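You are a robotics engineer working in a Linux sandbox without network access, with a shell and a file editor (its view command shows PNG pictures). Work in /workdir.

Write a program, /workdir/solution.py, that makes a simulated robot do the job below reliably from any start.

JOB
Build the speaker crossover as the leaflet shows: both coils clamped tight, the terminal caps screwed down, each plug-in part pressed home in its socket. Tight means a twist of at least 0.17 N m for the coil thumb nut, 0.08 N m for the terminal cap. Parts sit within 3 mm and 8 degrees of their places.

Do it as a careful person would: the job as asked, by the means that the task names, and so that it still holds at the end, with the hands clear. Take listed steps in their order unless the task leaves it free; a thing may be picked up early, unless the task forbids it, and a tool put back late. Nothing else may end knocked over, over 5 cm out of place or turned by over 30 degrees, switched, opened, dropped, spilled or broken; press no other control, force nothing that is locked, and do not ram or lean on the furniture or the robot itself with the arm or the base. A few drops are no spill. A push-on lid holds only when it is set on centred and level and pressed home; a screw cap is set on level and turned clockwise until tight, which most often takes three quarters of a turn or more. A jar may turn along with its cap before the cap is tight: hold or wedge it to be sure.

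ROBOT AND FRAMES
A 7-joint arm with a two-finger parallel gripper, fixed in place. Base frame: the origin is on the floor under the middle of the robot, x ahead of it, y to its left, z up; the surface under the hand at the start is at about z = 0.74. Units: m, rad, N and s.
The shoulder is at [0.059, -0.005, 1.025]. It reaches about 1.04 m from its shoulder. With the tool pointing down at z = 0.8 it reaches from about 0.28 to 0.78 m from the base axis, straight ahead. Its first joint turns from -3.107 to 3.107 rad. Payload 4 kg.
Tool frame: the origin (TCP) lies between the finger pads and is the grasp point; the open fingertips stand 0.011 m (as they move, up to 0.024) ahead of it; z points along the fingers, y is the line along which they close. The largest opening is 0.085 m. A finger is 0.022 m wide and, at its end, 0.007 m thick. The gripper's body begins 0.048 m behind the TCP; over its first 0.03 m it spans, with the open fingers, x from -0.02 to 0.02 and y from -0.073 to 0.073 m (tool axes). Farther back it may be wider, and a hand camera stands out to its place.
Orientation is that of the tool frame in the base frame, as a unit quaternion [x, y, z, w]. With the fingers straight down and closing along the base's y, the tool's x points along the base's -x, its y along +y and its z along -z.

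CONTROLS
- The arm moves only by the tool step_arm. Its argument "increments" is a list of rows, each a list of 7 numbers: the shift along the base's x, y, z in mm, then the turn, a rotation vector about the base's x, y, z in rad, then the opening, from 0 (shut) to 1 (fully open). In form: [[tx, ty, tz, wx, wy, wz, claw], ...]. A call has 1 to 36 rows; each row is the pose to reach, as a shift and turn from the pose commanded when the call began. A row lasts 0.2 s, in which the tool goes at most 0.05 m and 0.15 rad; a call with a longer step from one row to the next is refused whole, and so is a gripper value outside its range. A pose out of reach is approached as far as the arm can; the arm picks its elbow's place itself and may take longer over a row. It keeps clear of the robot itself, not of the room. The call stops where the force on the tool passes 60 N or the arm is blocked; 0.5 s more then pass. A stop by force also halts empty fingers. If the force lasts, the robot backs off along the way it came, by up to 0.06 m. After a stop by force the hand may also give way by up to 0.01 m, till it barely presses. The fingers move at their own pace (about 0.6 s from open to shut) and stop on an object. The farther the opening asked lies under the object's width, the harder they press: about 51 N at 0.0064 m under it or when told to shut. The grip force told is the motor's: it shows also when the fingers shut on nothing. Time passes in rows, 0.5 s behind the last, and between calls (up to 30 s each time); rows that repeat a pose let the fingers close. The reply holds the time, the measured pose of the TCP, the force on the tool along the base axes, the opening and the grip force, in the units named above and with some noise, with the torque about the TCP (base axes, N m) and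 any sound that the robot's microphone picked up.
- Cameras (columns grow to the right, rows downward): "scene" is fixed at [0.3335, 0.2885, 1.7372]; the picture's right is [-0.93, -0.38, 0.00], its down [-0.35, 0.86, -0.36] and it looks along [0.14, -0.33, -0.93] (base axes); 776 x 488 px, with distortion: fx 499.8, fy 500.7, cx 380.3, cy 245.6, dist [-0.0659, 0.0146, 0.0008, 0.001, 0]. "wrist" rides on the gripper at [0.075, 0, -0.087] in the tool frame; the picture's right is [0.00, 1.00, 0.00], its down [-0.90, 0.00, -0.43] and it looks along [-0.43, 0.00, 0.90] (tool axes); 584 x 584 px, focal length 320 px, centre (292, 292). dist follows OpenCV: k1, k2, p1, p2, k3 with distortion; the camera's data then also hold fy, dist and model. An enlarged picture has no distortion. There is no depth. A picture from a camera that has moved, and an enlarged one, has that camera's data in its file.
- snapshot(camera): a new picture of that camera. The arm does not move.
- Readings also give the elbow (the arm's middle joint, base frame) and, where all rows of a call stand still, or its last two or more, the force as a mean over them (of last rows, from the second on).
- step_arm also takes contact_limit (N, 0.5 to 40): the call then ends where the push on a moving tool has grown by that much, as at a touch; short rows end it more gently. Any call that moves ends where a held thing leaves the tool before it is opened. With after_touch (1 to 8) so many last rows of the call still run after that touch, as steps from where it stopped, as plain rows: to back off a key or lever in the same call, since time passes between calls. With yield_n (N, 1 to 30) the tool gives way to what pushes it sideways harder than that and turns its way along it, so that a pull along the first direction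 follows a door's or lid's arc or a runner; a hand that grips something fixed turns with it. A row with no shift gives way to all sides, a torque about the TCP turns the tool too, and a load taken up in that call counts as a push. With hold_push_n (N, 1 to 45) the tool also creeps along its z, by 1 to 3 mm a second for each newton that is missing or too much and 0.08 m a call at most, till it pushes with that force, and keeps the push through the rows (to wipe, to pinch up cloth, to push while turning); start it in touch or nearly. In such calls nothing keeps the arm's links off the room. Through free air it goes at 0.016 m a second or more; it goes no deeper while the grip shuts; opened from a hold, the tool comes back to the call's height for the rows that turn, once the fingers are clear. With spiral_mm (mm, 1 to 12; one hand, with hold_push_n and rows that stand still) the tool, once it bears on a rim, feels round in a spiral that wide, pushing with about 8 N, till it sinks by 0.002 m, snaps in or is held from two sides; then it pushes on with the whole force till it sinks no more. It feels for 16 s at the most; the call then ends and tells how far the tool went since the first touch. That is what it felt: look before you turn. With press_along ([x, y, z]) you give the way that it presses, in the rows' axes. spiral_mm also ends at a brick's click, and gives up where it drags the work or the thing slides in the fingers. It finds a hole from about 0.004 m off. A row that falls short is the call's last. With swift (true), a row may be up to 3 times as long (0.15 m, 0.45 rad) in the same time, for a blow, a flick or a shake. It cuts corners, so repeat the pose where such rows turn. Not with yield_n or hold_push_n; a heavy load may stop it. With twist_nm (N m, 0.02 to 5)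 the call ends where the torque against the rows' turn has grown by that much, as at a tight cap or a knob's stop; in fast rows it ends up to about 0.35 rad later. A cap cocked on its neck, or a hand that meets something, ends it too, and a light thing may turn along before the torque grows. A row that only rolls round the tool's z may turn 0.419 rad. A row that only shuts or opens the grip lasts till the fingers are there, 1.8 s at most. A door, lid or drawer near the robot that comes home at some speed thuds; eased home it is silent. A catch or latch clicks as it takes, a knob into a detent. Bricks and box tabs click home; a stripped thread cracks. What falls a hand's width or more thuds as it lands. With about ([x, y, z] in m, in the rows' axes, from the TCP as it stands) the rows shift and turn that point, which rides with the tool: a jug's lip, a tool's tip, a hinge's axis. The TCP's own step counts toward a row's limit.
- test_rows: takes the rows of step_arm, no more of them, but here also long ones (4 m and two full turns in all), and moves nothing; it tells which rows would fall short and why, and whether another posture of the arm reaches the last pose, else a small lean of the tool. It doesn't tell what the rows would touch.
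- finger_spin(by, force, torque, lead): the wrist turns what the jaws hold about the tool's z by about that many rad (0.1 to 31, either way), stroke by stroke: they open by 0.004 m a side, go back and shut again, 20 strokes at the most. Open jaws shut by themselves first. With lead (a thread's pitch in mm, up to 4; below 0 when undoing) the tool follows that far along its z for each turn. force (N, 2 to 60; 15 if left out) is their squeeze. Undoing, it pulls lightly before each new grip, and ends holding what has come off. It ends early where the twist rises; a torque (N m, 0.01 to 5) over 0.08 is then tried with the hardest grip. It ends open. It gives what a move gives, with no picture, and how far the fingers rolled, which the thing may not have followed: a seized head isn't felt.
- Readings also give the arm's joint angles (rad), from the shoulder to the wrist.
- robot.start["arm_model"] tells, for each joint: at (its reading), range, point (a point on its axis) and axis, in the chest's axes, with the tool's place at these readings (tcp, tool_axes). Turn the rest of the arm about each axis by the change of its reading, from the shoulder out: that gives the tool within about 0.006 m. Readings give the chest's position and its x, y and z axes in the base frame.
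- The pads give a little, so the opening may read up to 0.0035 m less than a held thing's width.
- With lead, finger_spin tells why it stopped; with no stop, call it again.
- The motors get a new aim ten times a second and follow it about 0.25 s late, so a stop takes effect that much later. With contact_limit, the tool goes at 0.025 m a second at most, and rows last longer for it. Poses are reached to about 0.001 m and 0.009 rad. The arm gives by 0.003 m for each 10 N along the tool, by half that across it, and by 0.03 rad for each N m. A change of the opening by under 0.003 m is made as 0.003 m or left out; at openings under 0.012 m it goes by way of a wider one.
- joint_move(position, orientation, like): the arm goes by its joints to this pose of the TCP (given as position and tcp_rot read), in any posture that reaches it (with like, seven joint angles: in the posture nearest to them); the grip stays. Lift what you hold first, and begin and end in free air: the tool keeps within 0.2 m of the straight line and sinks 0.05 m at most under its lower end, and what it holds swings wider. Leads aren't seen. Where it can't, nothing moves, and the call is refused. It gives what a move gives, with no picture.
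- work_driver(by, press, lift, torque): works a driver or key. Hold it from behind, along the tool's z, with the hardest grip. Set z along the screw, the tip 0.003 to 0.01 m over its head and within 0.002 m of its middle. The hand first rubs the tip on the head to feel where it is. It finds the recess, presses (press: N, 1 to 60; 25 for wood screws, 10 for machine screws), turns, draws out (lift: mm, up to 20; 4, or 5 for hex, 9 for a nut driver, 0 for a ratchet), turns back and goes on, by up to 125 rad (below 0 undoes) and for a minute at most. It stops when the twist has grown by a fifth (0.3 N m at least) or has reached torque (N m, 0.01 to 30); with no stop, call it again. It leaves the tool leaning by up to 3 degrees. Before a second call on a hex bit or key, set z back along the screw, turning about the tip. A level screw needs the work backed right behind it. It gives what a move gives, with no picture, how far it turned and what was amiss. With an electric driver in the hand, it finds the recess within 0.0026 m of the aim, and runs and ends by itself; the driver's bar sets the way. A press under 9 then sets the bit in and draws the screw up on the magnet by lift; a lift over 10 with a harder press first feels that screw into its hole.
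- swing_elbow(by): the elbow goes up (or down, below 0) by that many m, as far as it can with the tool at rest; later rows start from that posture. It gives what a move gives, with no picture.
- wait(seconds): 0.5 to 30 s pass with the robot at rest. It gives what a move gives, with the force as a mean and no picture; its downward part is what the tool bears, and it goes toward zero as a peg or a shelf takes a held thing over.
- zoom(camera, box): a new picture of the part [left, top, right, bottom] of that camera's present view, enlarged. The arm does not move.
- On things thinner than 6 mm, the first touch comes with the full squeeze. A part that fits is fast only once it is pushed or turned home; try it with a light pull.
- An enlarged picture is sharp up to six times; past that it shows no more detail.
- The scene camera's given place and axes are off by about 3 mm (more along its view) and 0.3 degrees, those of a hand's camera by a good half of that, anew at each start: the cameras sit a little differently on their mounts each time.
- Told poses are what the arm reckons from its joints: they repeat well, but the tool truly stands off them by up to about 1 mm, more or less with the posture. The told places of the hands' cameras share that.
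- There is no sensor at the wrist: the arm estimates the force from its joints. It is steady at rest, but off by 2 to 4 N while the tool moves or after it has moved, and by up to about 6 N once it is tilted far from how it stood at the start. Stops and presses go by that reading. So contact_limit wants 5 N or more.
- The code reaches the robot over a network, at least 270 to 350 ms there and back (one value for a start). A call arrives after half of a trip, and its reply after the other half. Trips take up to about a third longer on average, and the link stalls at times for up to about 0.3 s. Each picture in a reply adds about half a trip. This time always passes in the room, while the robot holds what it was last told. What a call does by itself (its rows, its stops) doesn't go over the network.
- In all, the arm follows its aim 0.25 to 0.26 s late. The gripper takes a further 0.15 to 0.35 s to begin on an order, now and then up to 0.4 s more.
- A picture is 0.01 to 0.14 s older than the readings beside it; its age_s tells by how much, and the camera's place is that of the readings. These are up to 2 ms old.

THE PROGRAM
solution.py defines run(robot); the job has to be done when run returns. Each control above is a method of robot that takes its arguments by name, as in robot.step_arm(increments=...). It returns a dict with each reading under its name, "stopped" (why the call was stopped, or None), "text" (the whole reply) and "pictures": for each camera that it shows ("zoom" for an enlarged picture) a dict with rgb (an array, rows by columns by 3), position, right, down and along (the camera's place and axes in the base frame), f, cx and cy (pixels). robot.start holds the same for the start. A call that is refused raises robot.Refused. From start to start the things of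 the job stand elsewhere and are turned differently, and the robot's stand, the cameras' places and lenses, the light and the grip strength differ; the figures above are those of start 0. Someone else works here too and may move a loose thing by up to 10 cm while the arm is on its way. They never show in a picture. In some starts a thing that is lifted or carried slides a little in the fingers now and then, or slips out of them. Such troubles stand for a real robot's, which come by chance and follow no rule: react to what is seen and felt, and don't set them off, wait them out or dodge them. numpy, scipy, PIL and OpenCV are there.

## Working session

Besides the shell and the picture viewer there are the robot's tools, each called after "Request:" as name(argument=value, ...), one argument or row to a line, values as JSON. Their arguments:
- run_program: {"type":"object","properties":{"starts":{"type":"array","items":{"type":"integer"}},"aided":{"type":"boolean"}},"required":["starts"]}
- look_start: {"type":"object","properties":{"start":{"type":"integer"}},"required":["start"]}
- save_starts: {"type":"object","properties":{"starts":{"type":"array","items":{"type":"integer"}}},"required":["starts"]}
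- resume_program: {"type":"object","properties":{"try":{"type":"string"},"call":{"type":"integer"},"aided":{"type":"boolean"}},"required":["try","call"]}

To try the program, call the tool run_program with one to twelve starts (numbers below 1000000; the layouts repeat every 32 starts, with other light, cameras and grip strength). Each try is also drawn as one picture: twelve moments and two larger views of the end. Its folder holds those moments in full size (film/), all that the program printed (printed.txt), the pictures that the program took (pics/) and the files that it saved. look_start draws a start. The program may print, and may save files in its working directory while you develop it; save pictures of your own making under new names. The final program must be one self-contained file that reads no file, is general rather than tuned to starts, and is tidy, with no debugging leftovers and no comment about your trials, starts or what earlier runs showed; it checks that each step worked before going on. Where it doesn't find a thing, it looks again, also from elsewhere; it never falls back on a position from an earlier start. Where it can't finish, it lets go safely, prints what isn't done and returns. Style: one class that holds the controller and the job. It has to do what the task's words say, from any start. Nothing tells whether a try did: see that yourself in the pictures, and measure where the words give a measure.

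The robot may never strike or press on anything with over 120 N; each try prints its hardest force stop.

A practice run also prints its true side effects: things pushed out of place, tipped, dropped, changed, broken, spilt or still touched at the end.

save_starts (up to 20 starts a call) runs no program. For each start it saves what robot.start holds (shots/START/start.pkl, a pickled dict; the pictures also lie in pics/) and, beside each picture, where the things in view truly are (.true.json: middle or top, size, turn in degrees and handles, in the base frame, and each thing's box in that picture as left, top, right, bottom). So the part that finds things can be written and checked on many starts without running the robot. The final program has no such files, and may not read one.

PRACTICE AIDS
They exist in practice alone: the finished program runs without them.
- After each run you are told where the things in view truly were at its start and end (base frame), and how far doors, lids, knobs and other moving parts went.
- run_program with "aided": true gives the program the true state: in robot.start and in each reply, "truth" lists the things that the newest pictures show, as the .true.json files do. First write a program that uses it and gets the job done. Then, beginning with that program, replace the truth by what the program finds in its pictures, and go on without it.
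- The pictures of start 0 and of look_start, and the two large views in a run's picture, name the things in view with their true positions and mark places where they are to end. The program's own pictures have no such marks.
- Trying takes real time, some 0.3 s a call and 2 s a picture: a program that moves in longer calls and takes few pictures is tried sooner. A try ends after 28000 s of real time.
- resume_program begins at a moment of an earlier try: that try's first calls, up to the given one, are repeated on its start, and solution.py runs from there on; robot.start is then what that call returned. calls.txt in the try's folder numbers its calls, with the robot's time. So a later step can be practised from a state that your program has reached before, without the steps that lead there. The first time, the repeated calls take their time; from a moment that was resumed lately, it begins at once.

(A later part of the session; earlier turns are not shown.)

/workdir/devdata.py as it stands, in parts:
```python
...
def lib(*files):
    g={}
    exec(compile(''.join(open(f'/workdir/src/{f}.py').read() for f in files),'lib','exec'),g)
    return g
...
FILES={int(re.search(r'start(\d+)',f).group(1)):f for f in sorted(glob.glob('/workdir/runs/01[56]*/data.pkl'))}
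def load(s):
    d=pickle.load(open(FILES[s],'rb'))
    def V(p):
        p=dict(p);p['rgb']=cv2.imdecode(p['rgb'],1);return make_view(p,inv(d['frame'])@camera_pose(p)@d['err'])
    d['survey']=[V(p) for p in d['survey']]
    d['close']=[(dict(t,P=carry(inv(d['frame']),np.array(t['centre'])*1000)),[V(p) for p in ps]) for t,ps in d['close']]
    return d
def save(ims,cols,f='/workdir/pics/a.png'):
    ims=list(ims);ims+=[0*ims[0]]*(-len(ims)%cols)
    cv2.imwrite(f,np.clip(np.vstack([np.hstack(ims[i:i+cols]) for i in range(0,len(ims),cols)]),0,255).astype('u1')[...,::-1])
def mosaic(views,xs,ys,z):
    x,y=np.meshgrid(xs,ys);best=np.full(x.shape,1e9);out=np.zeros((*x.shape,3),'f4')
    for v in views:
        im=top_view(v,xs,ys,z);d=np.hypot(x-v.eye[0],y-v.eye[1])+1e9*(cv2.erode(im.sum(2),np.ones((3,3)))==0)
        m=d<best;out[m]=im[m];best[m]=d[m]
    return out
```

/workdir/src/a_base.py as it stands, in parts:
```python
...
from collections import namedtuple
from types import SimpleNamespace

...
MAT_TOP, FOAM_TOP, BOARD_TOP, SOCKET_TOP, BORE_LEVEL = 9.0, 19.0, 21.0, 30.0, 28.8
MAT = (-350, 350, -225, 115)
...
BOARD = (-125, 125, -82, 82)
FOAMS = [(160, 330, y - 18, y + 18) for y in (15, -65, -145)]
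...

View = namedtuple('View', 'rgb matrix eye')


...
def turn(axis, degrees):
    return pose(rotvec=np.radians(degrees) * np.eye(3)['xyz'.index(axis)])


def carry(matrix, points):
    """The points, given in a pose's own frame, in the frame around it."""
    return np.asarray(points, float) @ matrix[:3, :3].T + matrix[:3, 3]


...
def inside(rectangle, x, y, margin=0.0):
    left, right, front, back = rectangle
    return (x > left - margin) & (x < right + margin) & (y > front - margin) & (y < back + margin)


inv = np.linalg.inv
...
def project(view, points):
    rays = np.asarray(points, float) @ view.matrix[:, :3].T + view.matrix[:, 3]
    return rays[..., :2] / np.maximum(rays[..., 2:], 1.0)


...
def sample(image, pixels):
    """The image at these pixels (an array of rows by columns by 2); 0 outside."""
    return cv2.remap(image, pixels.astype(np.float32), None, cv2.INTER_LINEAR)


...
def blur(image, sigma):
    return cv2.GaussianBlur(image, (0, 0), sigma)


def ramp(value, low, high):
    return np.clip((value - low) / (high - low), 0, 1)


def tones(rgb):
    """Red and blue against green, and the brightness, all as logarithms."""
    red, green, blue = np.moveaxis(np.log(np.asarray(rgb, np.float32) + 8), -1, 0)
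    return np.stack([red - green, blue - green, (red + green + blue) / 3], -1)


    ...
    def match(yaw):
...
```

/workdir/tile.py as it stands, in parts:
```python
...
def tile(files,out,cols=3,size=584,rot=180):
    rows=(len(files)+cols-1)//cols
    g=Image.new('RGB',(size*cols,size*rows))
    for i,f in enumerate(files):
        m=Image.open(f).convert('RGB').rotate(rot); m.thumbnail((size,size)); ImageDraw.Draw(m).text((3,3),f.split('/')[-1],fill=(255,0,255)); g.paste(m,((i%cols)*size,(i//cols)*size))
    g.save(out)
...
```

View /workdir/pics/a.png

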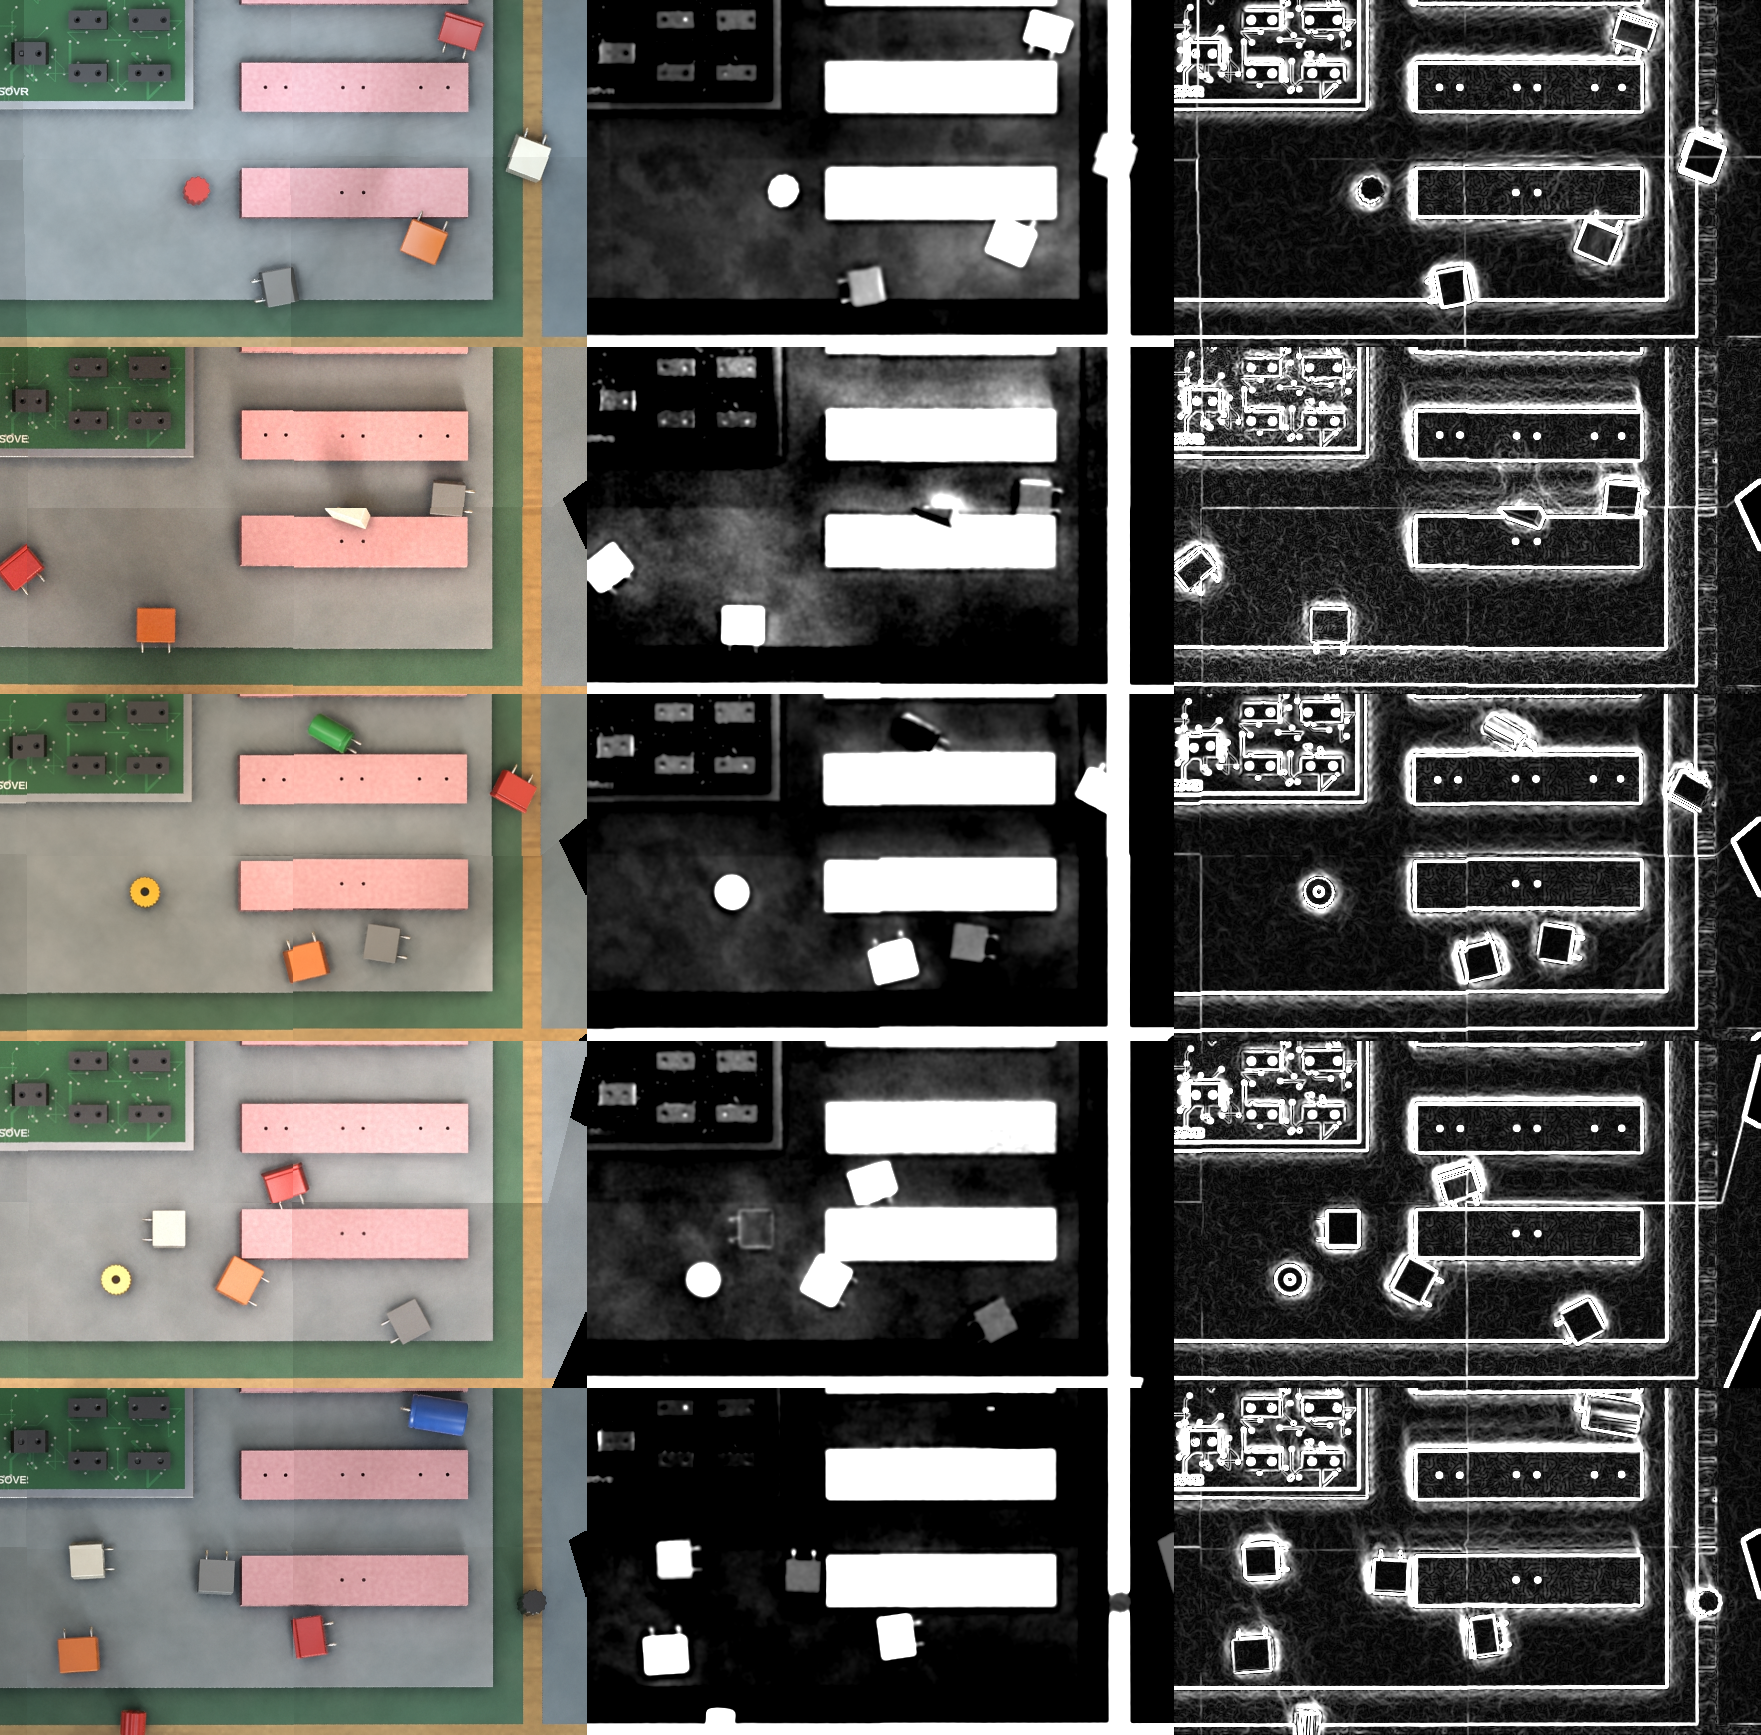

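```bash
cd /workdir && python - <<'E'
s=open('src/a_base.py').read()
s=s.replace('''View = namedtuple('View', 'rgb matrix eye')
''','''PIN_LENGTH = 8.0

# Ranges of (red, blue, brightness) tones against the grey mat, and how softly each range ends.
COLOURS = {
    'red': [((0.5, -0.3, -3), (3, 0.15, 3), (0.1, 0.08, 1))],
    'orange': [((0.38, -3, -3), (1.0, -0.28, 3), (0.06, 0.08, 1))],
    'yellow': [((0.05, -3, -3), (0.42, -0.62, 3), (0.06, 0.1, 1))],
    'green': [((-3, -3, -3), (-0.48, -0.42, 3), (0.08, 0.08, 1))],
    'blue': [((-0.6, 0.25, -3), (0.0, 3, 3), (0.1, 0.1, 1))],
    'white': [((-0.08, -0.2, 0.05), (0.16, 0.06, 3), (0.05, 0.05, 0.25))],
    'grey': [((0.015, -0.14, -0.6), (0.16, 0.05, 0.2), (0.03, 0.04, 0.15))],
    'black': [((-0.04, -0.14, -3), (0.17, 0.08, -0.45), (0.05, 0.05, 0.3))],
    'coil': [((-0.02, -0.2, -3), (0.4, 0.08, -0.5), (0.05, 0.05, 0.3)), ((0.36, -3, -3), (3, -0.2, 3), (0.06, 0.08, 1))],
}

# kind: coil, disc, nut, cap or plug. size: of the body, as it stands in its place. place: of its foot's middle.
Spec = namedtuple('Spec', 'name kind colour size round pitch place')
KIT = [
    Spec('large coil', 'coil', 'coil', (52, 52, 26), True, 0, (-80, 32, BOARD_TOP)),
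    Spec('small coil', 'coil', 'coil', (38, 38, 22), True, 0, (-8, 32, BOARD_TOP)),
    Spec("large coil's disc", 'disc', 'white', (30, 30, 8), True, 0, (-80, 32, BOARD_TOP + 26)),
    Spec("small coil's disc", 'disc', 'white', (30, 30, 8), True, 0, (-8, 32, BOARD_TOP + 22)),
    Spec("large coil's thumb nut", 'nut', 'yellow', (22, 22, 12), True, 0, (-80, 32, BOARD_TOP + 34)),
    Spec("small coil's thumb nut", 'nut', 'yellow', (22, 22, 12), True, 0, (-8, 32, BOARD_TOP + 30)),
    Spec('red terminal cap', 'cap', 'red', (18, 18, 18), True, 0, (52, 42, 30)),
    Spec('black terminal cap', 'cap', 'black', (18, 18, 18), True, 0, (98, 42, 30)),
    Spec('white resistor', 'plug', 'white', (26, 11, 24), False, 15, (48, -16, SOCKET_TOP)),
    Spec('grey resistor', 'plug', 'grey', (26, 11, 24), False, 15, (48, -54, SOCKET_TOP)),
    Spec('relay', 'plug', 'orange', (28, 13, 25), False, 20, (92, -16, SOCKET_TOP)),
    Spec('fuse', 'plug', 'red', (29, 9, 22), False, 16, (92, -54, SOCKET_TOP)),
    Spec('film capacitor', 'plug', 'yellow', (31, 15, 25), False, 22, (2, -40, SOCKET_TOP)),
    Spec('midrange capacitor', 'plug', 'green', (18, 18, 30), True, 7.5, (-44, -40, SOCKET_TOP)),
    Spec('bass capacitor', 'plug', 'blue', (25, 25, 40), True, 10, (-88, -40, SOCKET_TOP)),
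]
BORES = np.array([(spec.place[0] + side * spec.pitch / 2, spec.place[1], BORE_LEVEL)
                  for spec in KIT if spec.pitch for side in (-1, 1)])

View = namedtuple('View', 'rgb matrix eye')
''')
import re
s=re.sub(r"SOCKETS = .*\nBORES = .*\n\n","",s)
open('src/a_base.py','w').write(s)
E
cat > src/b_vision.py <<'E'


# ---------------------------------------------------------------- fitting parts to pictures
# A part's own frame lies in the middle of its body, z up as it is to stand, its pins along x.

Outline = namedtuple('Outline', 'points tangents normals sides radii weights pins')


def ground(x, y):
    """The height of what a loose part can lie on."""
    level = np.where(inside(BOARD, x, y), BOARD_TOP, np.where(inside(MAT, x, y), MAT_TOP, 0))
    return np.where(sum(inside(strip, x, y) for strip in FOAMS), FOAM_TOP, level)


@cache
def outline(spec):
    """Samples along a part's edges. An edge's normal is the sum of its two faces' normals; a cylinder's flanks
    are its axis, set off by the radius to one side as the camera sees it."""
    half, rows, up = np.array(spec.size) / 2, [], np.array([0, 0, 1.0])

    def line(start, end, count, normal, side, radius, weight=1.0, pin=False):
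        way = np.subtract(end, start)
        length = np.linalg.norm(way)
        for share in (np.arange(count) + 0.5) / count:
            rows.append((start + way * share, way / length, normal, side, radius, weight * length / count, pin))

    def circle(radius, z, count, outward, upward, rounding=0.0, weight=1.0):
        for angle in np.arange(count) * 2 * np.pi / count:
            radial = np.array([np.cos(angle), np.sin(angle), 0])
            rows.append(((radius - rounding) * radial + (z - upward * rounding) * up, np.cross(up, radial),
                         outward * radial + upward * up, 0, rounding, weight * 2 * np.pi * radius / count, False))

    if spec.round:
        radius = half[0] - {'coil': 1.0, 'nut': 0.3, 'cap': 0.3}.get(spec.kind, 0)
        rounding = 1.2 if spec.kind == 'plug' else 0.4
        circle(radius, half[2] - (1.5 if spec.kind == 'coil' else 0), 24, 1, 1, rounding)
        circle(half[0] if spec.kind == 'coil' else radius, -half[2], 24, 1, -1, rounding)
        for side in (-1, 1):
            line(-(half[2] - 1) * up, (half[2] - 1) * up, int(half[2] / 2) + 1, 0 * up, side, radius)
        for end in {'plug': (), 'cap': (-1,)}.get(spec.kind, (-1, 1)):
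            circle(3.4, end * half[2], 10, 0, 0.99 * end, weight=2.5)
        if spec.kind == 'coil':
            circle(half[0] - 3, half[2], 16, 0, 0.99)
    else:
        for along, first, second in (np.roll(np.eye(3), step, 0) for step in range(3)):
            for normal in (first + second, first - second, second - first, -first - second):
                middle, reach = normal * (half - 0.8), along * (half - 0.8)
                line(middle - reach, middle + reach, int(reach.sum() / 2.5) + 1, normal, 0, 0.8)
    for x in (-spec.pitch / 2, spec.pitch / 2) if spec.pitch else ():
        for side in (-1, 1):
            line(np.array([x, 0, -half[2] - 0.5]), (x, 0, -half[2] - PIN_LENGTH + 1.5), 4, 0 * up, side, 0.9, 1.5, True)
    return Outline(*(np.array(column, np.float32) for column in zip(*rows)))


def likeness(tone, colour):
    """How well each pixel has this colour, from 0 to 1."""
    return np.max([np.clip(np.minimum(tone - low, high - tone) / soft * 0.5 + 0.5, 0, 1).prod(-1)
                   for low, high, soft in np.array(COLOURS[colour], np.float32)], 0)


def edges(tone, sigma):
    """Sharp edges as (cos, sin) of twice their normal's angle, of length 1 where they stand out clearly."""
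    smooth = blur(tone * np.float32([0.5, 0.5, 1]), sigma)
    across, down = cv2.Sobel(smooth, -1, 1, 0), cv2.Sobel(smooth, -1, 0, 1)
    field = np.dstack([(across ** 2 - down ** 2).sum(2), 2 * (across * down).sum(2)])
    power = np.linalg.norm(field, axis=2) + 1e-12
    slope = np.sqrt(power)
    around, noise = blur(slope, 2.5 * sigma), np.median(slope)
    return field * (np.maximum(slope - around, 0) / (around + 3 * noise) / power)[..., None]


def evidence(view, spec, middle, white, hidden=None):
    """The view cut down to the part's surroundings, with maps of edges and of colour steps at three scales."""
    here, beside = project(view, [middle, middle + np.cross(view.matrix[2, :3], view.matrix[1, :3])
                                  / np.linalg.norm(np.cross(view.matrix[2, :3], view.matrix[1, :3]))])
    scale, reach = np.linalg.norm(beside - here), 0.6 * max(spec.size) + 26
    zoom = min(4.0 / scale, 1.0)
    size = int(2 * reach * scale * zoom)
    warp = np.array([[zoom, 0, size / 2 - zoom * here[0]], [0, zoom, size / 2 - zoom * here[1]], [0, 0, 1]])
    per_mm = scale * zoom
    rgb = cv2.warpAffine(blur(view.rgb.astype(np.float32), 0.4 / zoom), warp[:2], (size, size), borderMode=cv2.BORDER_REPLICATE)
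    tone = tones(rgb) - white
    edge, colour = edges(tone, 0.8), likeness(blur(tone, 0.8), spec.colour)
    if hidden is not None:
        shown = 1 - cv2.warpAffine(hidden, warp[:2], (size, size))[..., None]
    else:
        shown = 1
    maps = []
    for millimetres in (2.0, 0.7, 0.2):
        sigma = max(millimetres * per_mm, 0.7)
        soft = blur(colour, sigma + 0.1 * per_mm)
        step = np.dstack([cv2.Sobel(soft, -1, 1, 0), cv2.Sobel(soft, -1, 0, 1)]) * (sigma + 0.1 * per_mm) * 0.31
        spread = blur(edge * shown, sigma) * np.hypot(sigma, 0.8) * 1.3
        spread /= np.maximum(np.linalg.norm(spread, axis=2, keepdims=True), 1)
        maps.append(np.dstack([spread, step * shown]).astype(np.float32))
    return View(maps, warp @ view.matrix, view.eye)


def agreement(spec, poses, views, scale):
    """For each pose, how well the part's edges and colour agree with the views: about 1 for a clear match."""
    model = outline(spec)
    rotations, total = poses[:, :3, :3].astype(np.float32), 0
    body = 1 - model.pins
    for view in views:
        eye = np.einsum('nji,nj->ni', rotations, view.eye - poses[:, :3, 3]).astype(np.float32)
        rays = model.points.T - eye[:, :, None]
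        (tx, ty, tz), (rx, ry, rz) = model.tangents.T, rays.transpose(1, 0, 2)
        across = np.stack([ty * rz - tz * ry, tz * rx - tx * rz, tx * ry - ty * rx], 1)
        span = np.sqrt((across ** 2).sum(1))
        across /= span[:, None] + 1e-6
        side = np.clip(model.sides + (across * model.normals.T).sum(1), -1, 1)
        lens = (view.matrix[:, :3] @ rotations).astype(np.float32)
        pixels = lens @ (rays + across * (side * model.radii)[:, None])
        pixels = (pixels[:, :2] / pixels[:, 2:]).transpose(0, 2, 1)
        nx, ny = (inv(view.matrix[:, :3]).T[:2].astype(np.float32) @ rotations @ across).transpose(1, 0, 2)
        length = np.hypot(nx, ny) + 1e-12
        nx, ny = nx / length, ny / length
        seen = sample(view.rgb[scale], np.ascontiguousarray(pixels))
        edge = seen[..., 0] * (nx * nx - ny * ny) + seen[..., 1] * 2 * nx * ny
        step = -side * (seen[..., 2] * nx + seen[..., 3] * ny)
        weights = model.weights * span / np.linalg.norm(eye, axis=1, keepdims=True)
        rim = (np.abs(side) >= 1) * body
        inner = (1 - rim) * body * np.clip(-(rays * model.normals.T).sum(1) / 40, 0, 1)
        if spec.pitch:
            share = np.clip((model.points[:, 2] + spec.size[2] / 2) / np.minimum(rz, -1e-3), 0, 1)
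            x, y = model.points[:, 0] - share * rx, -share * ry
            if spec.round:
                covered = np.hypot(x, y) < spec.size[0] / 2
            else:
                covered = (np.abs(x) < spec.size[0] / 2) & (np.abs(y) < spec.size[1] / 2)
            inner += 2 * model.pins * ((eye[:, 2:] < -spec.size[2] / 2) | ~covered)
        total += (weights * (rim * (edge + step) + 0.5 * inner * edge)).sum(1) / (weights * rim).sum(1) / 2
    return total / len(views)


def hull(spec):
    """Points on a part's surface that it can rest on."""
    model = outline(spec)
    points = model.points + model.normals * model.radii[:, None] * 0.8
    if spec.round:
        rim = points[:24]
        points = np.vstack([points] + [rim * (1, 1, share) for share in (-0.5, 0, 0.5)])
    return points


def floating(spec, poses):
    """For each pose, how far the part hangs over the ground."""
    x, y, z = (poses[:, :3, :3] @ hull(spec).T + poses[:, :3, 3:]).transpose(1, 0, 2)
    return (z - ground(x, y)).min(1)


def jiggled(poses, axes, spread, random):
    """The poses, each shifted and turned about its middle by chance; `spread` is in mm and degrees along `axes`."""
    steps = random.normal(size=(len(poses), 6)) * spread * random.uniform(0.2, 1.3, (len(poses), 1))
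    steps *= random.random(steps.shape) < 0.6
    poses = poses.copy()
    poses[:, :3, 3] += steps[:, :3] @ axes.T
    poses[:, :3, :3] = Rotation.from_rotvec(np.radians(steps[:, 3:]) @ axes.T).as_matrix() @ poses[:, :3, :3]
    return poses


def spins(axis, degrees):
    poses = np.tile(np.eye(4), (len(degrees), 1, 1))
    poses[:, :3, :3] = Rotation.from_euler(axis, np.reshape(degrees, (-1, 1)), degrees=True).as_matrix()
    return poses


def climb(spec, poses, views, penalty, axes=np.eye(3), freedom=np.ones(6), flips=True):
    """The best pose near any of these, with its score: many climbers on coarse maps, ever fewer on finer ones."""
    random = np.random.default_rng(0)
    spread = np.array([1, 1, 1, 4, 4, 4]) * freedom
    for scale, keep, rounds, stride in ((0, 120, 3, 3.0), (0, 40, 3, 1.8), (1, 20, 4, 1.2), (1, 6, 4, 0.7),
                                        (2, 2, 4, 0.4), (2, 1, 4, 0.2)):
        def rate(some):
            return agreement(spec, some, views, scale) - penalty(some)

        scores = rate(poses)
        order = np.argsort(-scores)[:keep]
        poses, scores = poses[order], scores[order]
        brood = min(600 // len(poses), 120)
        for _ in range(rounds):
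            young = jiggled(np.repeat(poses, brood, 0), axes, spread * stride, random)
            count = len(young)
            if spec.round and spec.pitch:
                young = young @ spins('z', random.normal(size=count) * 40 * stride * (random.random(count) < 0.4))
            if flips and scale == 1:
                quarters = random.integers(4, size=count) * (random.random(count) < 0.3)
                young = young @ spins('y', quarters * (180 if spec.round else 90))
            rated = rate(young).reshape(-1, brood)
            best = young.reshape(-1, brood, 4, 4)[np.arange(len(poses)), rated.argmax(1)]
            better = rated.max(1) > scores
            poses[better], scores[better] = best[better], rated.max(1)[better]
    return scores[0], poses[0]


def fit_loose(spec, middle, views, white):
    """The score and pose of a part that lies, stands or leans somewhere near this point."""
    random, count = np.random.default_rng(0), 3000
    usual, rare = (90, [0, 180]) if spec.kind == 'plug' else (0, [90, 90, 180])
    resting = np.where(random.random(count) < 0.7, usual, random.choice(rare, count))
    poses = spins('z', random.uniform(0, 360, count)) @ spins('x', resting)
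    poses = poses @ spins('z', random.uniform(0, 360, count) * (spec.round | (random.random(count) < 0.1)))
    poses = jiggled(poses, np.eye(3), np.outer(random.random(count) < 0.4, (0, 0, 0, 30, 30, 0)), random)
    poses[:, :2, 3] = middle[:2] + random.normal(size=(count, 2)) * 4
    poses[:, 2, 3] -= floating(spec, poses)
    maps = [evidence(view, spec, middle, white) for view in views]
    return climb(spec, poses, maps, lambda some: 0.15 * ramp(np.abs(floating(spec, some)), 1, 12))
E
sed -i 's/^from types import SimpleNamespace/from functools import cache\nfrom types import SimpleNamespace/' src/a_base.py
cat >> devdata.py <<'E'
def white_of(d):
    return np.median(tones(mosaic(d['survey'],np.arange(-340,-130,4.),np.arange(-215,100,4.),9)).reshape(-1,3),0)
def spec_of(t,v,W):
    n=t['name'];P=t['P'].copy();P[2]=t['foot_top_z'][1]*1000-742
    g=np.linspace(-3,3,5);c=np.median(tones(sample(v.rgb,project(v,P+np.dstack([*np.meshgrid(g,g),np.zeros((5,5))])))).reshape(-1,3),0)-W
    k={'large copper coil':0,'small copper coil':1,'coil clamp disc':2,'coil thumb nut':4,'terminal cap':6 if c[0]>.3 else 7,'cement resistor':8 if c[2]>.1 else 9,'speaker relay':10,'speaker fuse':11,'film capacitor':12,'midrange capacitor':13,'bass capacitor':14}[n]
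    return KIT[k]
def overlay(v,spec,T,size=174,txt=''):
    m=outline(spec);eye=carry(inv(T),v.eye);r=m.points-eye;a=np.cross(m.tangents,r);a/=np.linalg.norm(a,axis=1,keepdims=True)
    side=np.clip(m.sides+(a*m.normals).sum(1),-1,1);q=project(v,carry(T,m.points+a*(side*m.radii)[:,None]))
    c=project(v,T[:3,3]);sc=np.linalg.norm(v.matrix[0,:3]-v.matrix[2,:3]*(v.matrix[0,:3]@v.matrix[2,:3]))/np.linalg.norm(eye);z=size/((max(spec.size)*1.2+18)*sc)
    M=np.array([[z,0,size/2-z*c[0]],[0,z,size/2-z*c[1]]]);im=cv2.warpAffine(v.rgb,M,(size,size)).copy()
    for p,s,n,rr,pin in zip(q@M[:,:2].T+M[:,2],side,m.normals,r,m.pins):
        if abs(s)>=1 or n@rr<0: cv2.circle(im,tuple((p*8).astype(int)),6 if size<300 else 10,(0,255,255) if pin else (255,0,255) if abs(s)>=1 else (255,255,0),-1,cv2.LINE_AA,3)
    cv2.putText(im,txt,(2,11),0,.38,(255,255,255),1,cv2.LINE_AA);return im
def errors(t,spec,T):
    c=carry(T,(0,0,-4 if spec.pitch else 0));tilt=np.degrees(np.arccos(T[2,2]))
    if spec.kind in('disc','nut') and tilt>90: tilt=180-tilt
    return c-t['P'],tilt-t['tilt']
E
cat > /tmp/t7.py <<'E'
import sys;sys.path.insert(0,'/workdir')
from devdata import *
from multiprocessing import Pool
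def one(s):
    cv2.setNumThreads(1)
    d=load(s);W=white_of(d);out=[]
    for t,vs in d['close']:
        spec=spec_of(t,vs[0],W);t0=time.time()
        sc,T=fit_loose(spec,t['P']+np.random.default_rng(1).uniform(-4,4,3),vs,W)
        e,dt=errors(t,spec,T)
        out.append((s,spec.name,sc,e,dt,t['tilt'],time.time()-t0,[overlay(v,spec,T,txt=f'{s} {sc:.2f} e{np.linalg.norm(e):.1f} t{dt:.0f}') for v in vs],T))
    return out
if __name__=='__main__':
    S=[int(a) for a in sys.argv[1:]] or sorted(FILES)
    R=sum(Pool(2).map(one,S),[])
    pickle.dump(R,open('/tmp/fits.pkl','wb'))
    for sp in KIT:
        r=[x for x in R if x[1]==sp.name]
        if r: print(f'{sp.name:24s}','score',np.percentile([x[2] for x in r],[0,50,100]).round(2).tolist(),'err',np.percentile([np.linalg.norm(x[3]) for x in r],[50,100]),'dz',np.median([x[3][2] for x in r]).round(1),'tilt',np.percentile([abs(x[4]) for x in r],[50,100]),'time',np.mean([x[6] for x in r]).round(1))
    R.sort(key=lambda x:-np.linalg.norm(x[3])-abs(x[4])/3)
    save(sum([x[7] for x in R[:30]],[]),10)
E
OMP_NUM_THREADS=1 OPENBLAS_NUM_THREADS=1 python /tmp/t7.py 0 3 9 11
```

```text
large coil               score [0.37, 0.45, 0.47] err [1.1 1.8] dz 0.6 tilt [3.9 4.4] time 0.5
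small coil               score [0.4, 0.44, 0.47] err [1.4 1.6] dz 1.2 tilt [3.1 6.5] time 0.4
large coil's disc        score [0.65, 0.74, 0.83] err [0.6 1.3] dz 0.0 tilt [0.9 2.4] time 0.3
large coil's thumb nut   score [0.41, 0.49, 0.53] err [0.5 2.1] dz -0.2 tilt [1.1 6.5] time 0.3
red terminal cap         score [0.34, 0.38, 0.52] err [0.5 1.8] dz -0.2 tilt [  1.6 178.2] time 0.3
black terminal cap       score [0.27, 0.28, 0.31] err [0.8 0.9] dz -0.4 tilt [177.6 177.9] time 0.3
white resistor           score [0.39, 0.69, 0.69] err [0.9 9.6] dz 0.7 tilt [  0.5 179.4] time 0.3
grey resistor            score [0.35, 0.43, 0.45] err [1.2 1.4] dz 0.5 tilt [0.3 0.6] time 0.3
relay                    score [0.61, 0.63, 0.66] err [0.7 1.6] dz 0.5 tilt [1.3 3.2] time 0.3
fuse                     score [0.62, 0.64, 0.65] err [0.7 1.1] dz 0.0 tilt [0.8 1.5] time 0.3
film capacitor           score [0.56, 0.63, 0.74] err [0.8 1.5] dz 0.6 tilt [0.7 1.6] time 0.3
midrange capacitor       score [0.37, 0.45, 0.49] err [0.7 1.2] dz -0.3 tilt [1.1 1.4] time 0.4
bass capacitor           score [0.4, 0.49, 0.57] err [0.7 1.1] dz -0.4 tilt [0.3 0.9] time 0.4
```

View /workdir/pics/a.png

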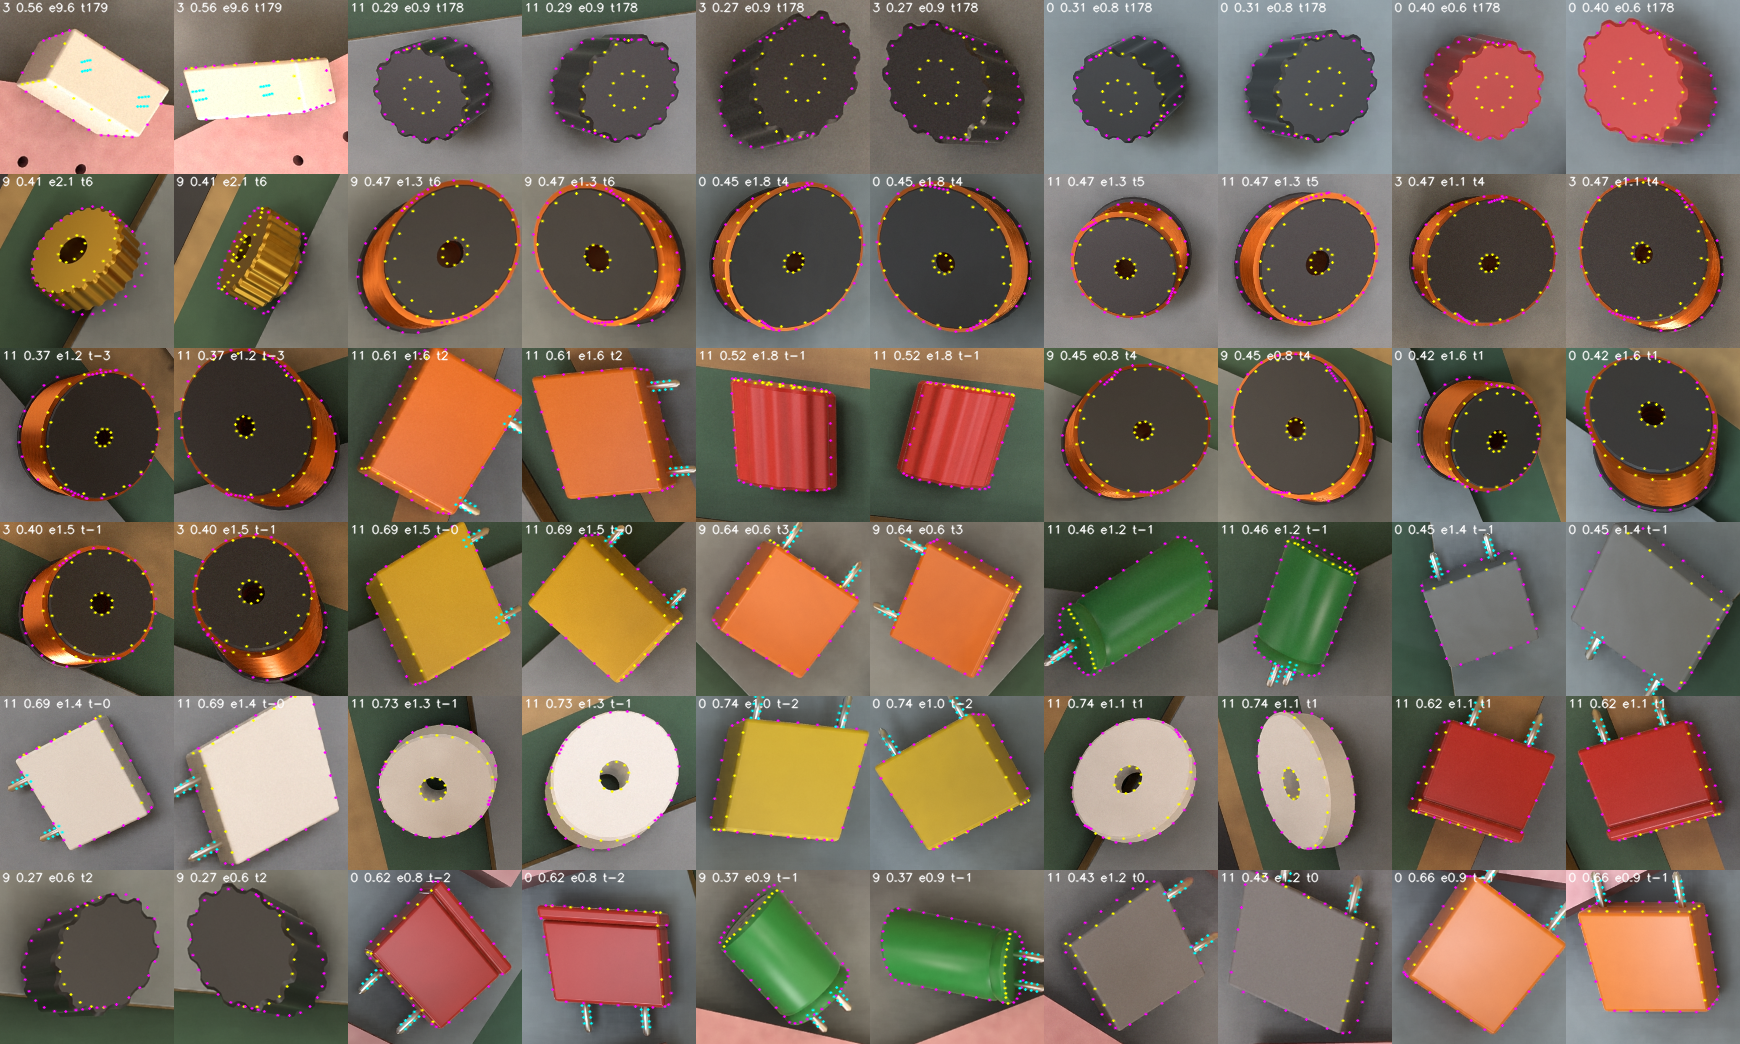

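```bash
cd /workdir && cat > /tmp/t8.py <<'E'
import sys;sys.path.insert(0,'/workdir')
from devdata import *
ims=[]
for s,names in ((0,('large','small','mid','bass')),(8,('large','small','mid','bass')),(13,('terminal','fuse','nut'))):
    d=load(s)
    for t,vs in d['close']:
        if any(n in t['name'] for n in names):
            v=vs[1];c=project(v,t['P']).astype(int);h=150 if max(t['size'])<.035 else 215
            ims.append(cv2.resize(cv2.getRectSubPix(v.rgb,(2*h,2*h),tuple(map(float,c))),(430,430),interpolation=cv2.INTER_CUBIC))
save(ims[:12],4)
E
python /tmp/t8.py
```

```text
(no output)
```

View /workdir/pics/a.png

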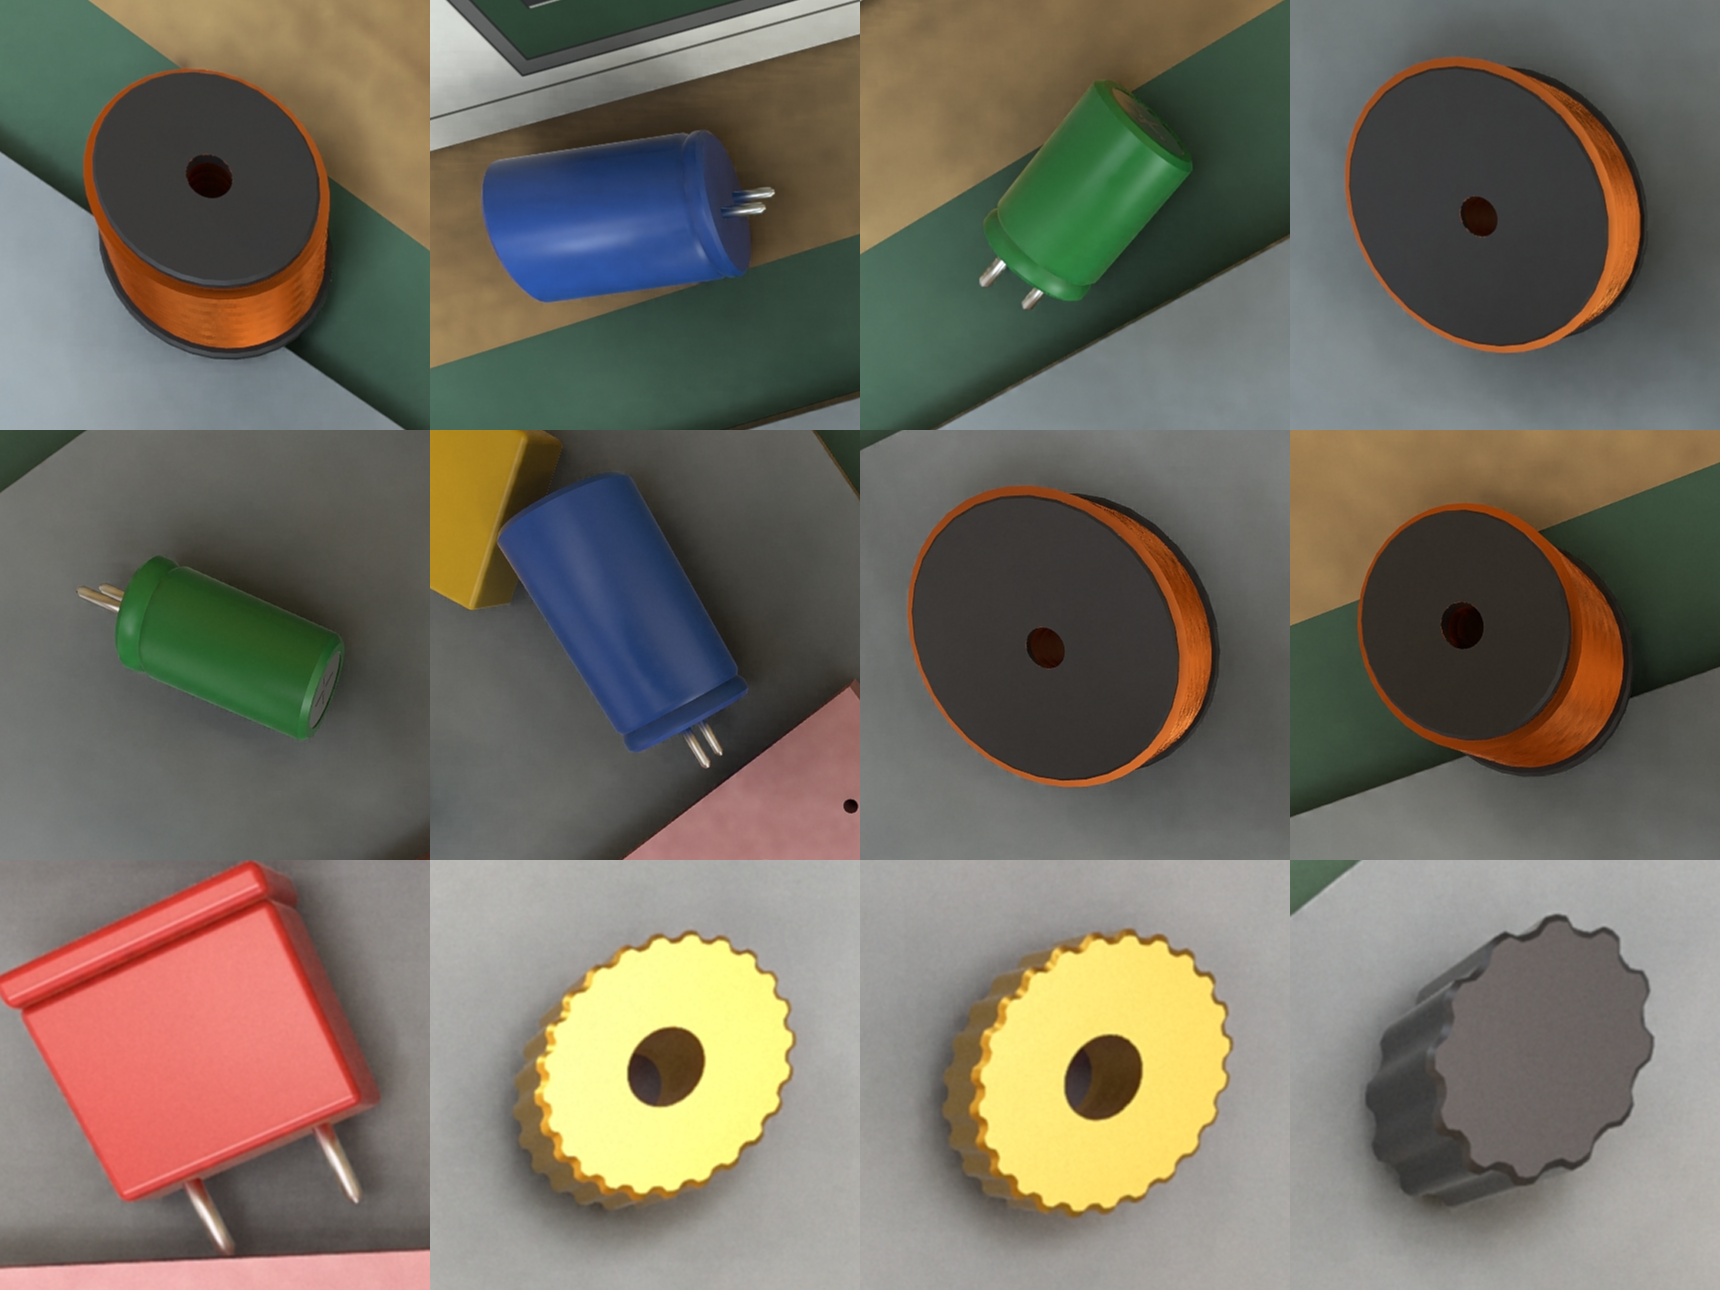

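```bash
cd /workdir && OMP_NUM_THREADS=1 OPENBLAS_NUM_THREADS=1 python /tmp/t7.py >/dev/null; cat > /tmp/t9.py <<'E'
import sys;sys.path.insert(0,'/workdir')
import devdata
from devdata import *
from multiprocessing import Pool
src=''.join(open(f'/workdir/src/{f}.py').read() for f in ('a_base','b_vision'))
src=src.replace('@cache\n','').replace("half, rows, up = np.array(spec.size) / 2,","half, rows, up = (np.array(spec.size) + [Q['dx'],Q['dy'],Q['dz']]) / 2,")
src=src.replace("{'coil': 1.0, 'nut': 0.3, 'cap': 0.3}.get(spec.kind, 0)","Q['inset']").replace("1.2 if spec.kind == 'plug' else 0.4","Q['round']").replace("(1.5 if spec.kind == 'coil' else 0)","Q['drop']").replace("circle(3.4,","circle(Q['hole'],").replace("half[0] - 3, half[2]","half[0] - Q['flange'], half[2]").replace("half - 0.8","half - Q['round']").replace("normal, 0, 0.8)","normal, 0, Q['round'])").replace("side, 0.9, 1.5, True","side, Q['pin'], 1.5, True")
G={};exec(src,G)
R=pickle.load(open('/tmp/fits.pkl','rb'))
def one(k):
    cv2.setNumThreads(1)
    spec=KIT[k];S=[]
    for s in sorted(FILES)[:8]:
        d=load(s);W=white_of(d)
        for (t,vs),r in zip(d['close'],[r for r in R if r[0]==s]):
            if r[1]==spec.name and t['tilt']==(90 if spec.pitch else 0) and len(S)<7:
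                T=r[8].copy();ax=T[:3,2].copy()
                if spec.pitch and spec.round: want=ax*[1,1,0]/np.hypot(*ax[:2])
                else: ax=T[:3,1 if spec.pitch else 2].copy();want=np.array([0,0,np.sign(ax[2])])
                T[:3,:3]=Rotation.from_rotvec(np.cross(ax,want)).as_matrix()@T[:3,:3]
                if T[2,2]<-.5:T=T@turn('x',180)
                S.append([T,[evidence(v,spec,T[:3,3],W) for v in vs]])
    Q=dict(dx=0,dy=0,dz=0,inset={'coil':1.,'nut':.3,'cap':.3}.get(spec.kind,0),round=.4 if not spec.pitch else 1.,drop=1.5 if spec.kind=='coil' else 0,hole=3.4,flange=3,pin=.9);G['Q']=Q
    keys={'coil':['inset','drop','hole','flange','dx','round'],'disc':['inset','hole','round','dz'],'nut':['inset','hole','round','dz'],'cap':['inset','round','dz']}.get(spec.kind) or (['inset','round','dz','pin'] if spec.round else ['dx','dy','dz','round','pin'])
    def total(keep=False):
        rnd=np.random.default_rng(0);tot=0;m=G['outline'](spec);old=G['outline'];G['outline']=lambda s:m
        for it in S:
            T=it[0]
            for st in (.4,.2,.1):
                P=jiggled(np.repeat(T[None],50,0),np.eye(3),np.array([1,1,1.5,0,0,3])*st,rnd);P[0]=T
                a=G['agreement'](spec,P,it[1],2);T=P[a.argmax()]
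            tot+=a.max()
            if keep: it[0]=T
        G['outline']=old
        return tot/len(S)
    total(True);b0=best=total(True)
    for step in (.6,.3,.3,.15):
        for key in keys:
            for sg in (1,-1):
                while True:
                    Q[key]+=sg*step;v=total()
                    if v>best+1e-3 and Q['round']>=0: best=total(True)
                    else: Q[key]-=sg*step;break
    return spec.name,len(S),round(b0,2),round(best,2),{k:round(Q[k],2) for k in keys},'z',np.round([float(it[0][2,3]-ground(*it[0][:2,3])) for it in S],1)
if __name__=='__main__':
    for r in Pool(2).map(one,[0,1,2,4,6,7,8,9,10,11,12,13,14]): print(*r)
E
OMP_NUM_THREADS=1 OPENBLAS_NUM_THREADS=1 python /tmp/t9.py
```

```text
multiprocessing.pool.RemoteTraceback: 
"""
Traceback (most recent call last):
  File "/tmp/t9.py", line 36, in one
    total(True);b0=best=total(True)
    ~~~~~^^^^^^
  File "/tmp/t9.py", line 35, in total
    return tot/len(S)
           ~~~^~~~~~~
ZeroDivisionError: division by zero
"""

The above exception was the direct cause of the following exception:

Traceback (most recent call last):
  File "/tmp/t9.py", line 46, in <module>
    for r in Pool(2).map(one,[0,1,2,4,6,7,8,9,10,11,12,13,14]): print(*r)
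             ~~~~~~~~~~~^^^^^^^^^^^^^^^^^^^^^^^^^^^^^^^^^^^^^^
ZeroDivisionError: division by zero
```

```bash
cd /workdir && sed -i "s/t\['tilt'\]==(90 if spec.pitch else 0)/abs(t['tilt']-(90 if spec.pitch else 0))<=1/; s/return tot\/len(S)/return tot\/max(len(S),1)/" /tmp/t9.py && OMP_NUM_THREADS=1 OPENBLAS_NUM_THREADS=1 python /tmp/t9.py; python - <<'E'
import pickle
R=pickle.load(open('/tmp/fits.pkl','rb'))
for n in ('fuse','bass capacitor','midrange capacitor','red terminal cap'): print(n,[(r[0],r[5]) for r in R if r[1]==n])
E
```

```text
large coil 7 0.37 0.59 {'inset': -0.05, 'drop': 2.1, 'hole': 3.4, 'flange': 1.35, 'dx': -1.05, 'round': 0.85} z [13.9 13.2 13.3 13.7 13.5 12.4 13.2]
small coil 4 0.37 0.52 {'inset': 0.4, 'drop': 1.2, 'hole': 3.4, 'flange': 1.95, 'dx': 0.9, 'round': 0.1} z [7.9 8.7 8.2 8.4]
large coil's disc 7 0.77 0.79 {'inset': 0.0, 'hole': 3.4, 'round': 0.85, 'dz': 0.15} z [3.7 4.3 3.7 3.8 3.1 3.7 3.9]
large coil's thumb nut 7 0.5 0.51 {'inset': 0.3, 'hole': 3.4, 'round': 1.0, 'dz': 0.0} z [5.7 5.9 5.6 5.8 5.9 6.  5.7]
red terminal cap 6 0.35 0.44 {'inset': -0.3, 'round': 2.35, 'dz': 0.6} z [9.  8.9 9.1 9.8 9.4 8.8]
black terminal cap 7 0.26 0.34 {'inset': -0.3, 'round': 0.4, 'dz': 0.6} z [8.4 8.  8.4 8.3 7.4 8.5 8.1]
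white resistor 7 0.64 0.64 {'dx': 0.0, 'dy': 0.3, 'dz': 0.0, 'round': 1.0, 'pin': 0.75} z [5.2 5.2 5.6 5.3 4.5 5.8 5.1]
grey resistor 7 0.44 0.46 {'dx': 0.0, 'dy': -0.45, 'dz': 0.0, 'round': 1.3, 'pin': 0.75} z [6.4 5.6 6.1 5.2 6.  5.5 5.6]
relay 7 0.63 0.63 {'dx': 0.0, 'dy': 0.0, 'dz': 0.0, 'round': 1.15, 'pin': 0.75} z [5.9 6.2 6.6 5.7 6.6 6.  6.4]
fuse 0 0.0 0.0 {'dx': 0.0, 'dy': 0.0, 'dz': 0.0, 'round': 1.0, 'pin': 0.9} z []
film capacitor 7 0.66 0.67 {'dx': 0.0, 'dy': -0.45, 'dz': 0.0, 'round': 1.0, 'pin': 0.6} z [7.6 7.  7.  7.3 7.4 7.6 7.7]
midrange capacitor 7 0.43 0.45 {'inset': 0.3, 'round': 1.0, 'dz': 0.0, 'pin': 0.6} z [8.5 8.8 8.7 8.5 8.3 8.4 8.3]
bass capacitor 7 0.5 0.51 {'inset': 0.0, 'round': 1.3, 'dz': 0.15, 'pin': 0.9} z [12.1 12.1 12.1 11.8 12.4 11.1 11.6]
fuse [(0, 88), (3, 88), (4, 88), (7, 88), (8, 88), (9, 84), (11, 88), (13, 88), (15, 88), (18, 88), (21, 88)]
bass capacitor [(0, 90), (3, 90), (4, 110), (7, 90), (8, 90), (9, 90), (11, 90), (13, 90), (15, 90), (18, 90), (21, 90)]
midrange capacitor [(0, 90), (3, 90), (4, 90), (7, 90), (8, 90), (9, 90), (11, 91), (13, 90), (15, 90), (18, 90), (21, 90)]
red terminal cap [(0, 0), (3, 0), (4, 0), (7, 0), (8, 0), (9, 0), (11, 90), (13, 90), (15, 0), (18, 90), (21, 0)]
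```

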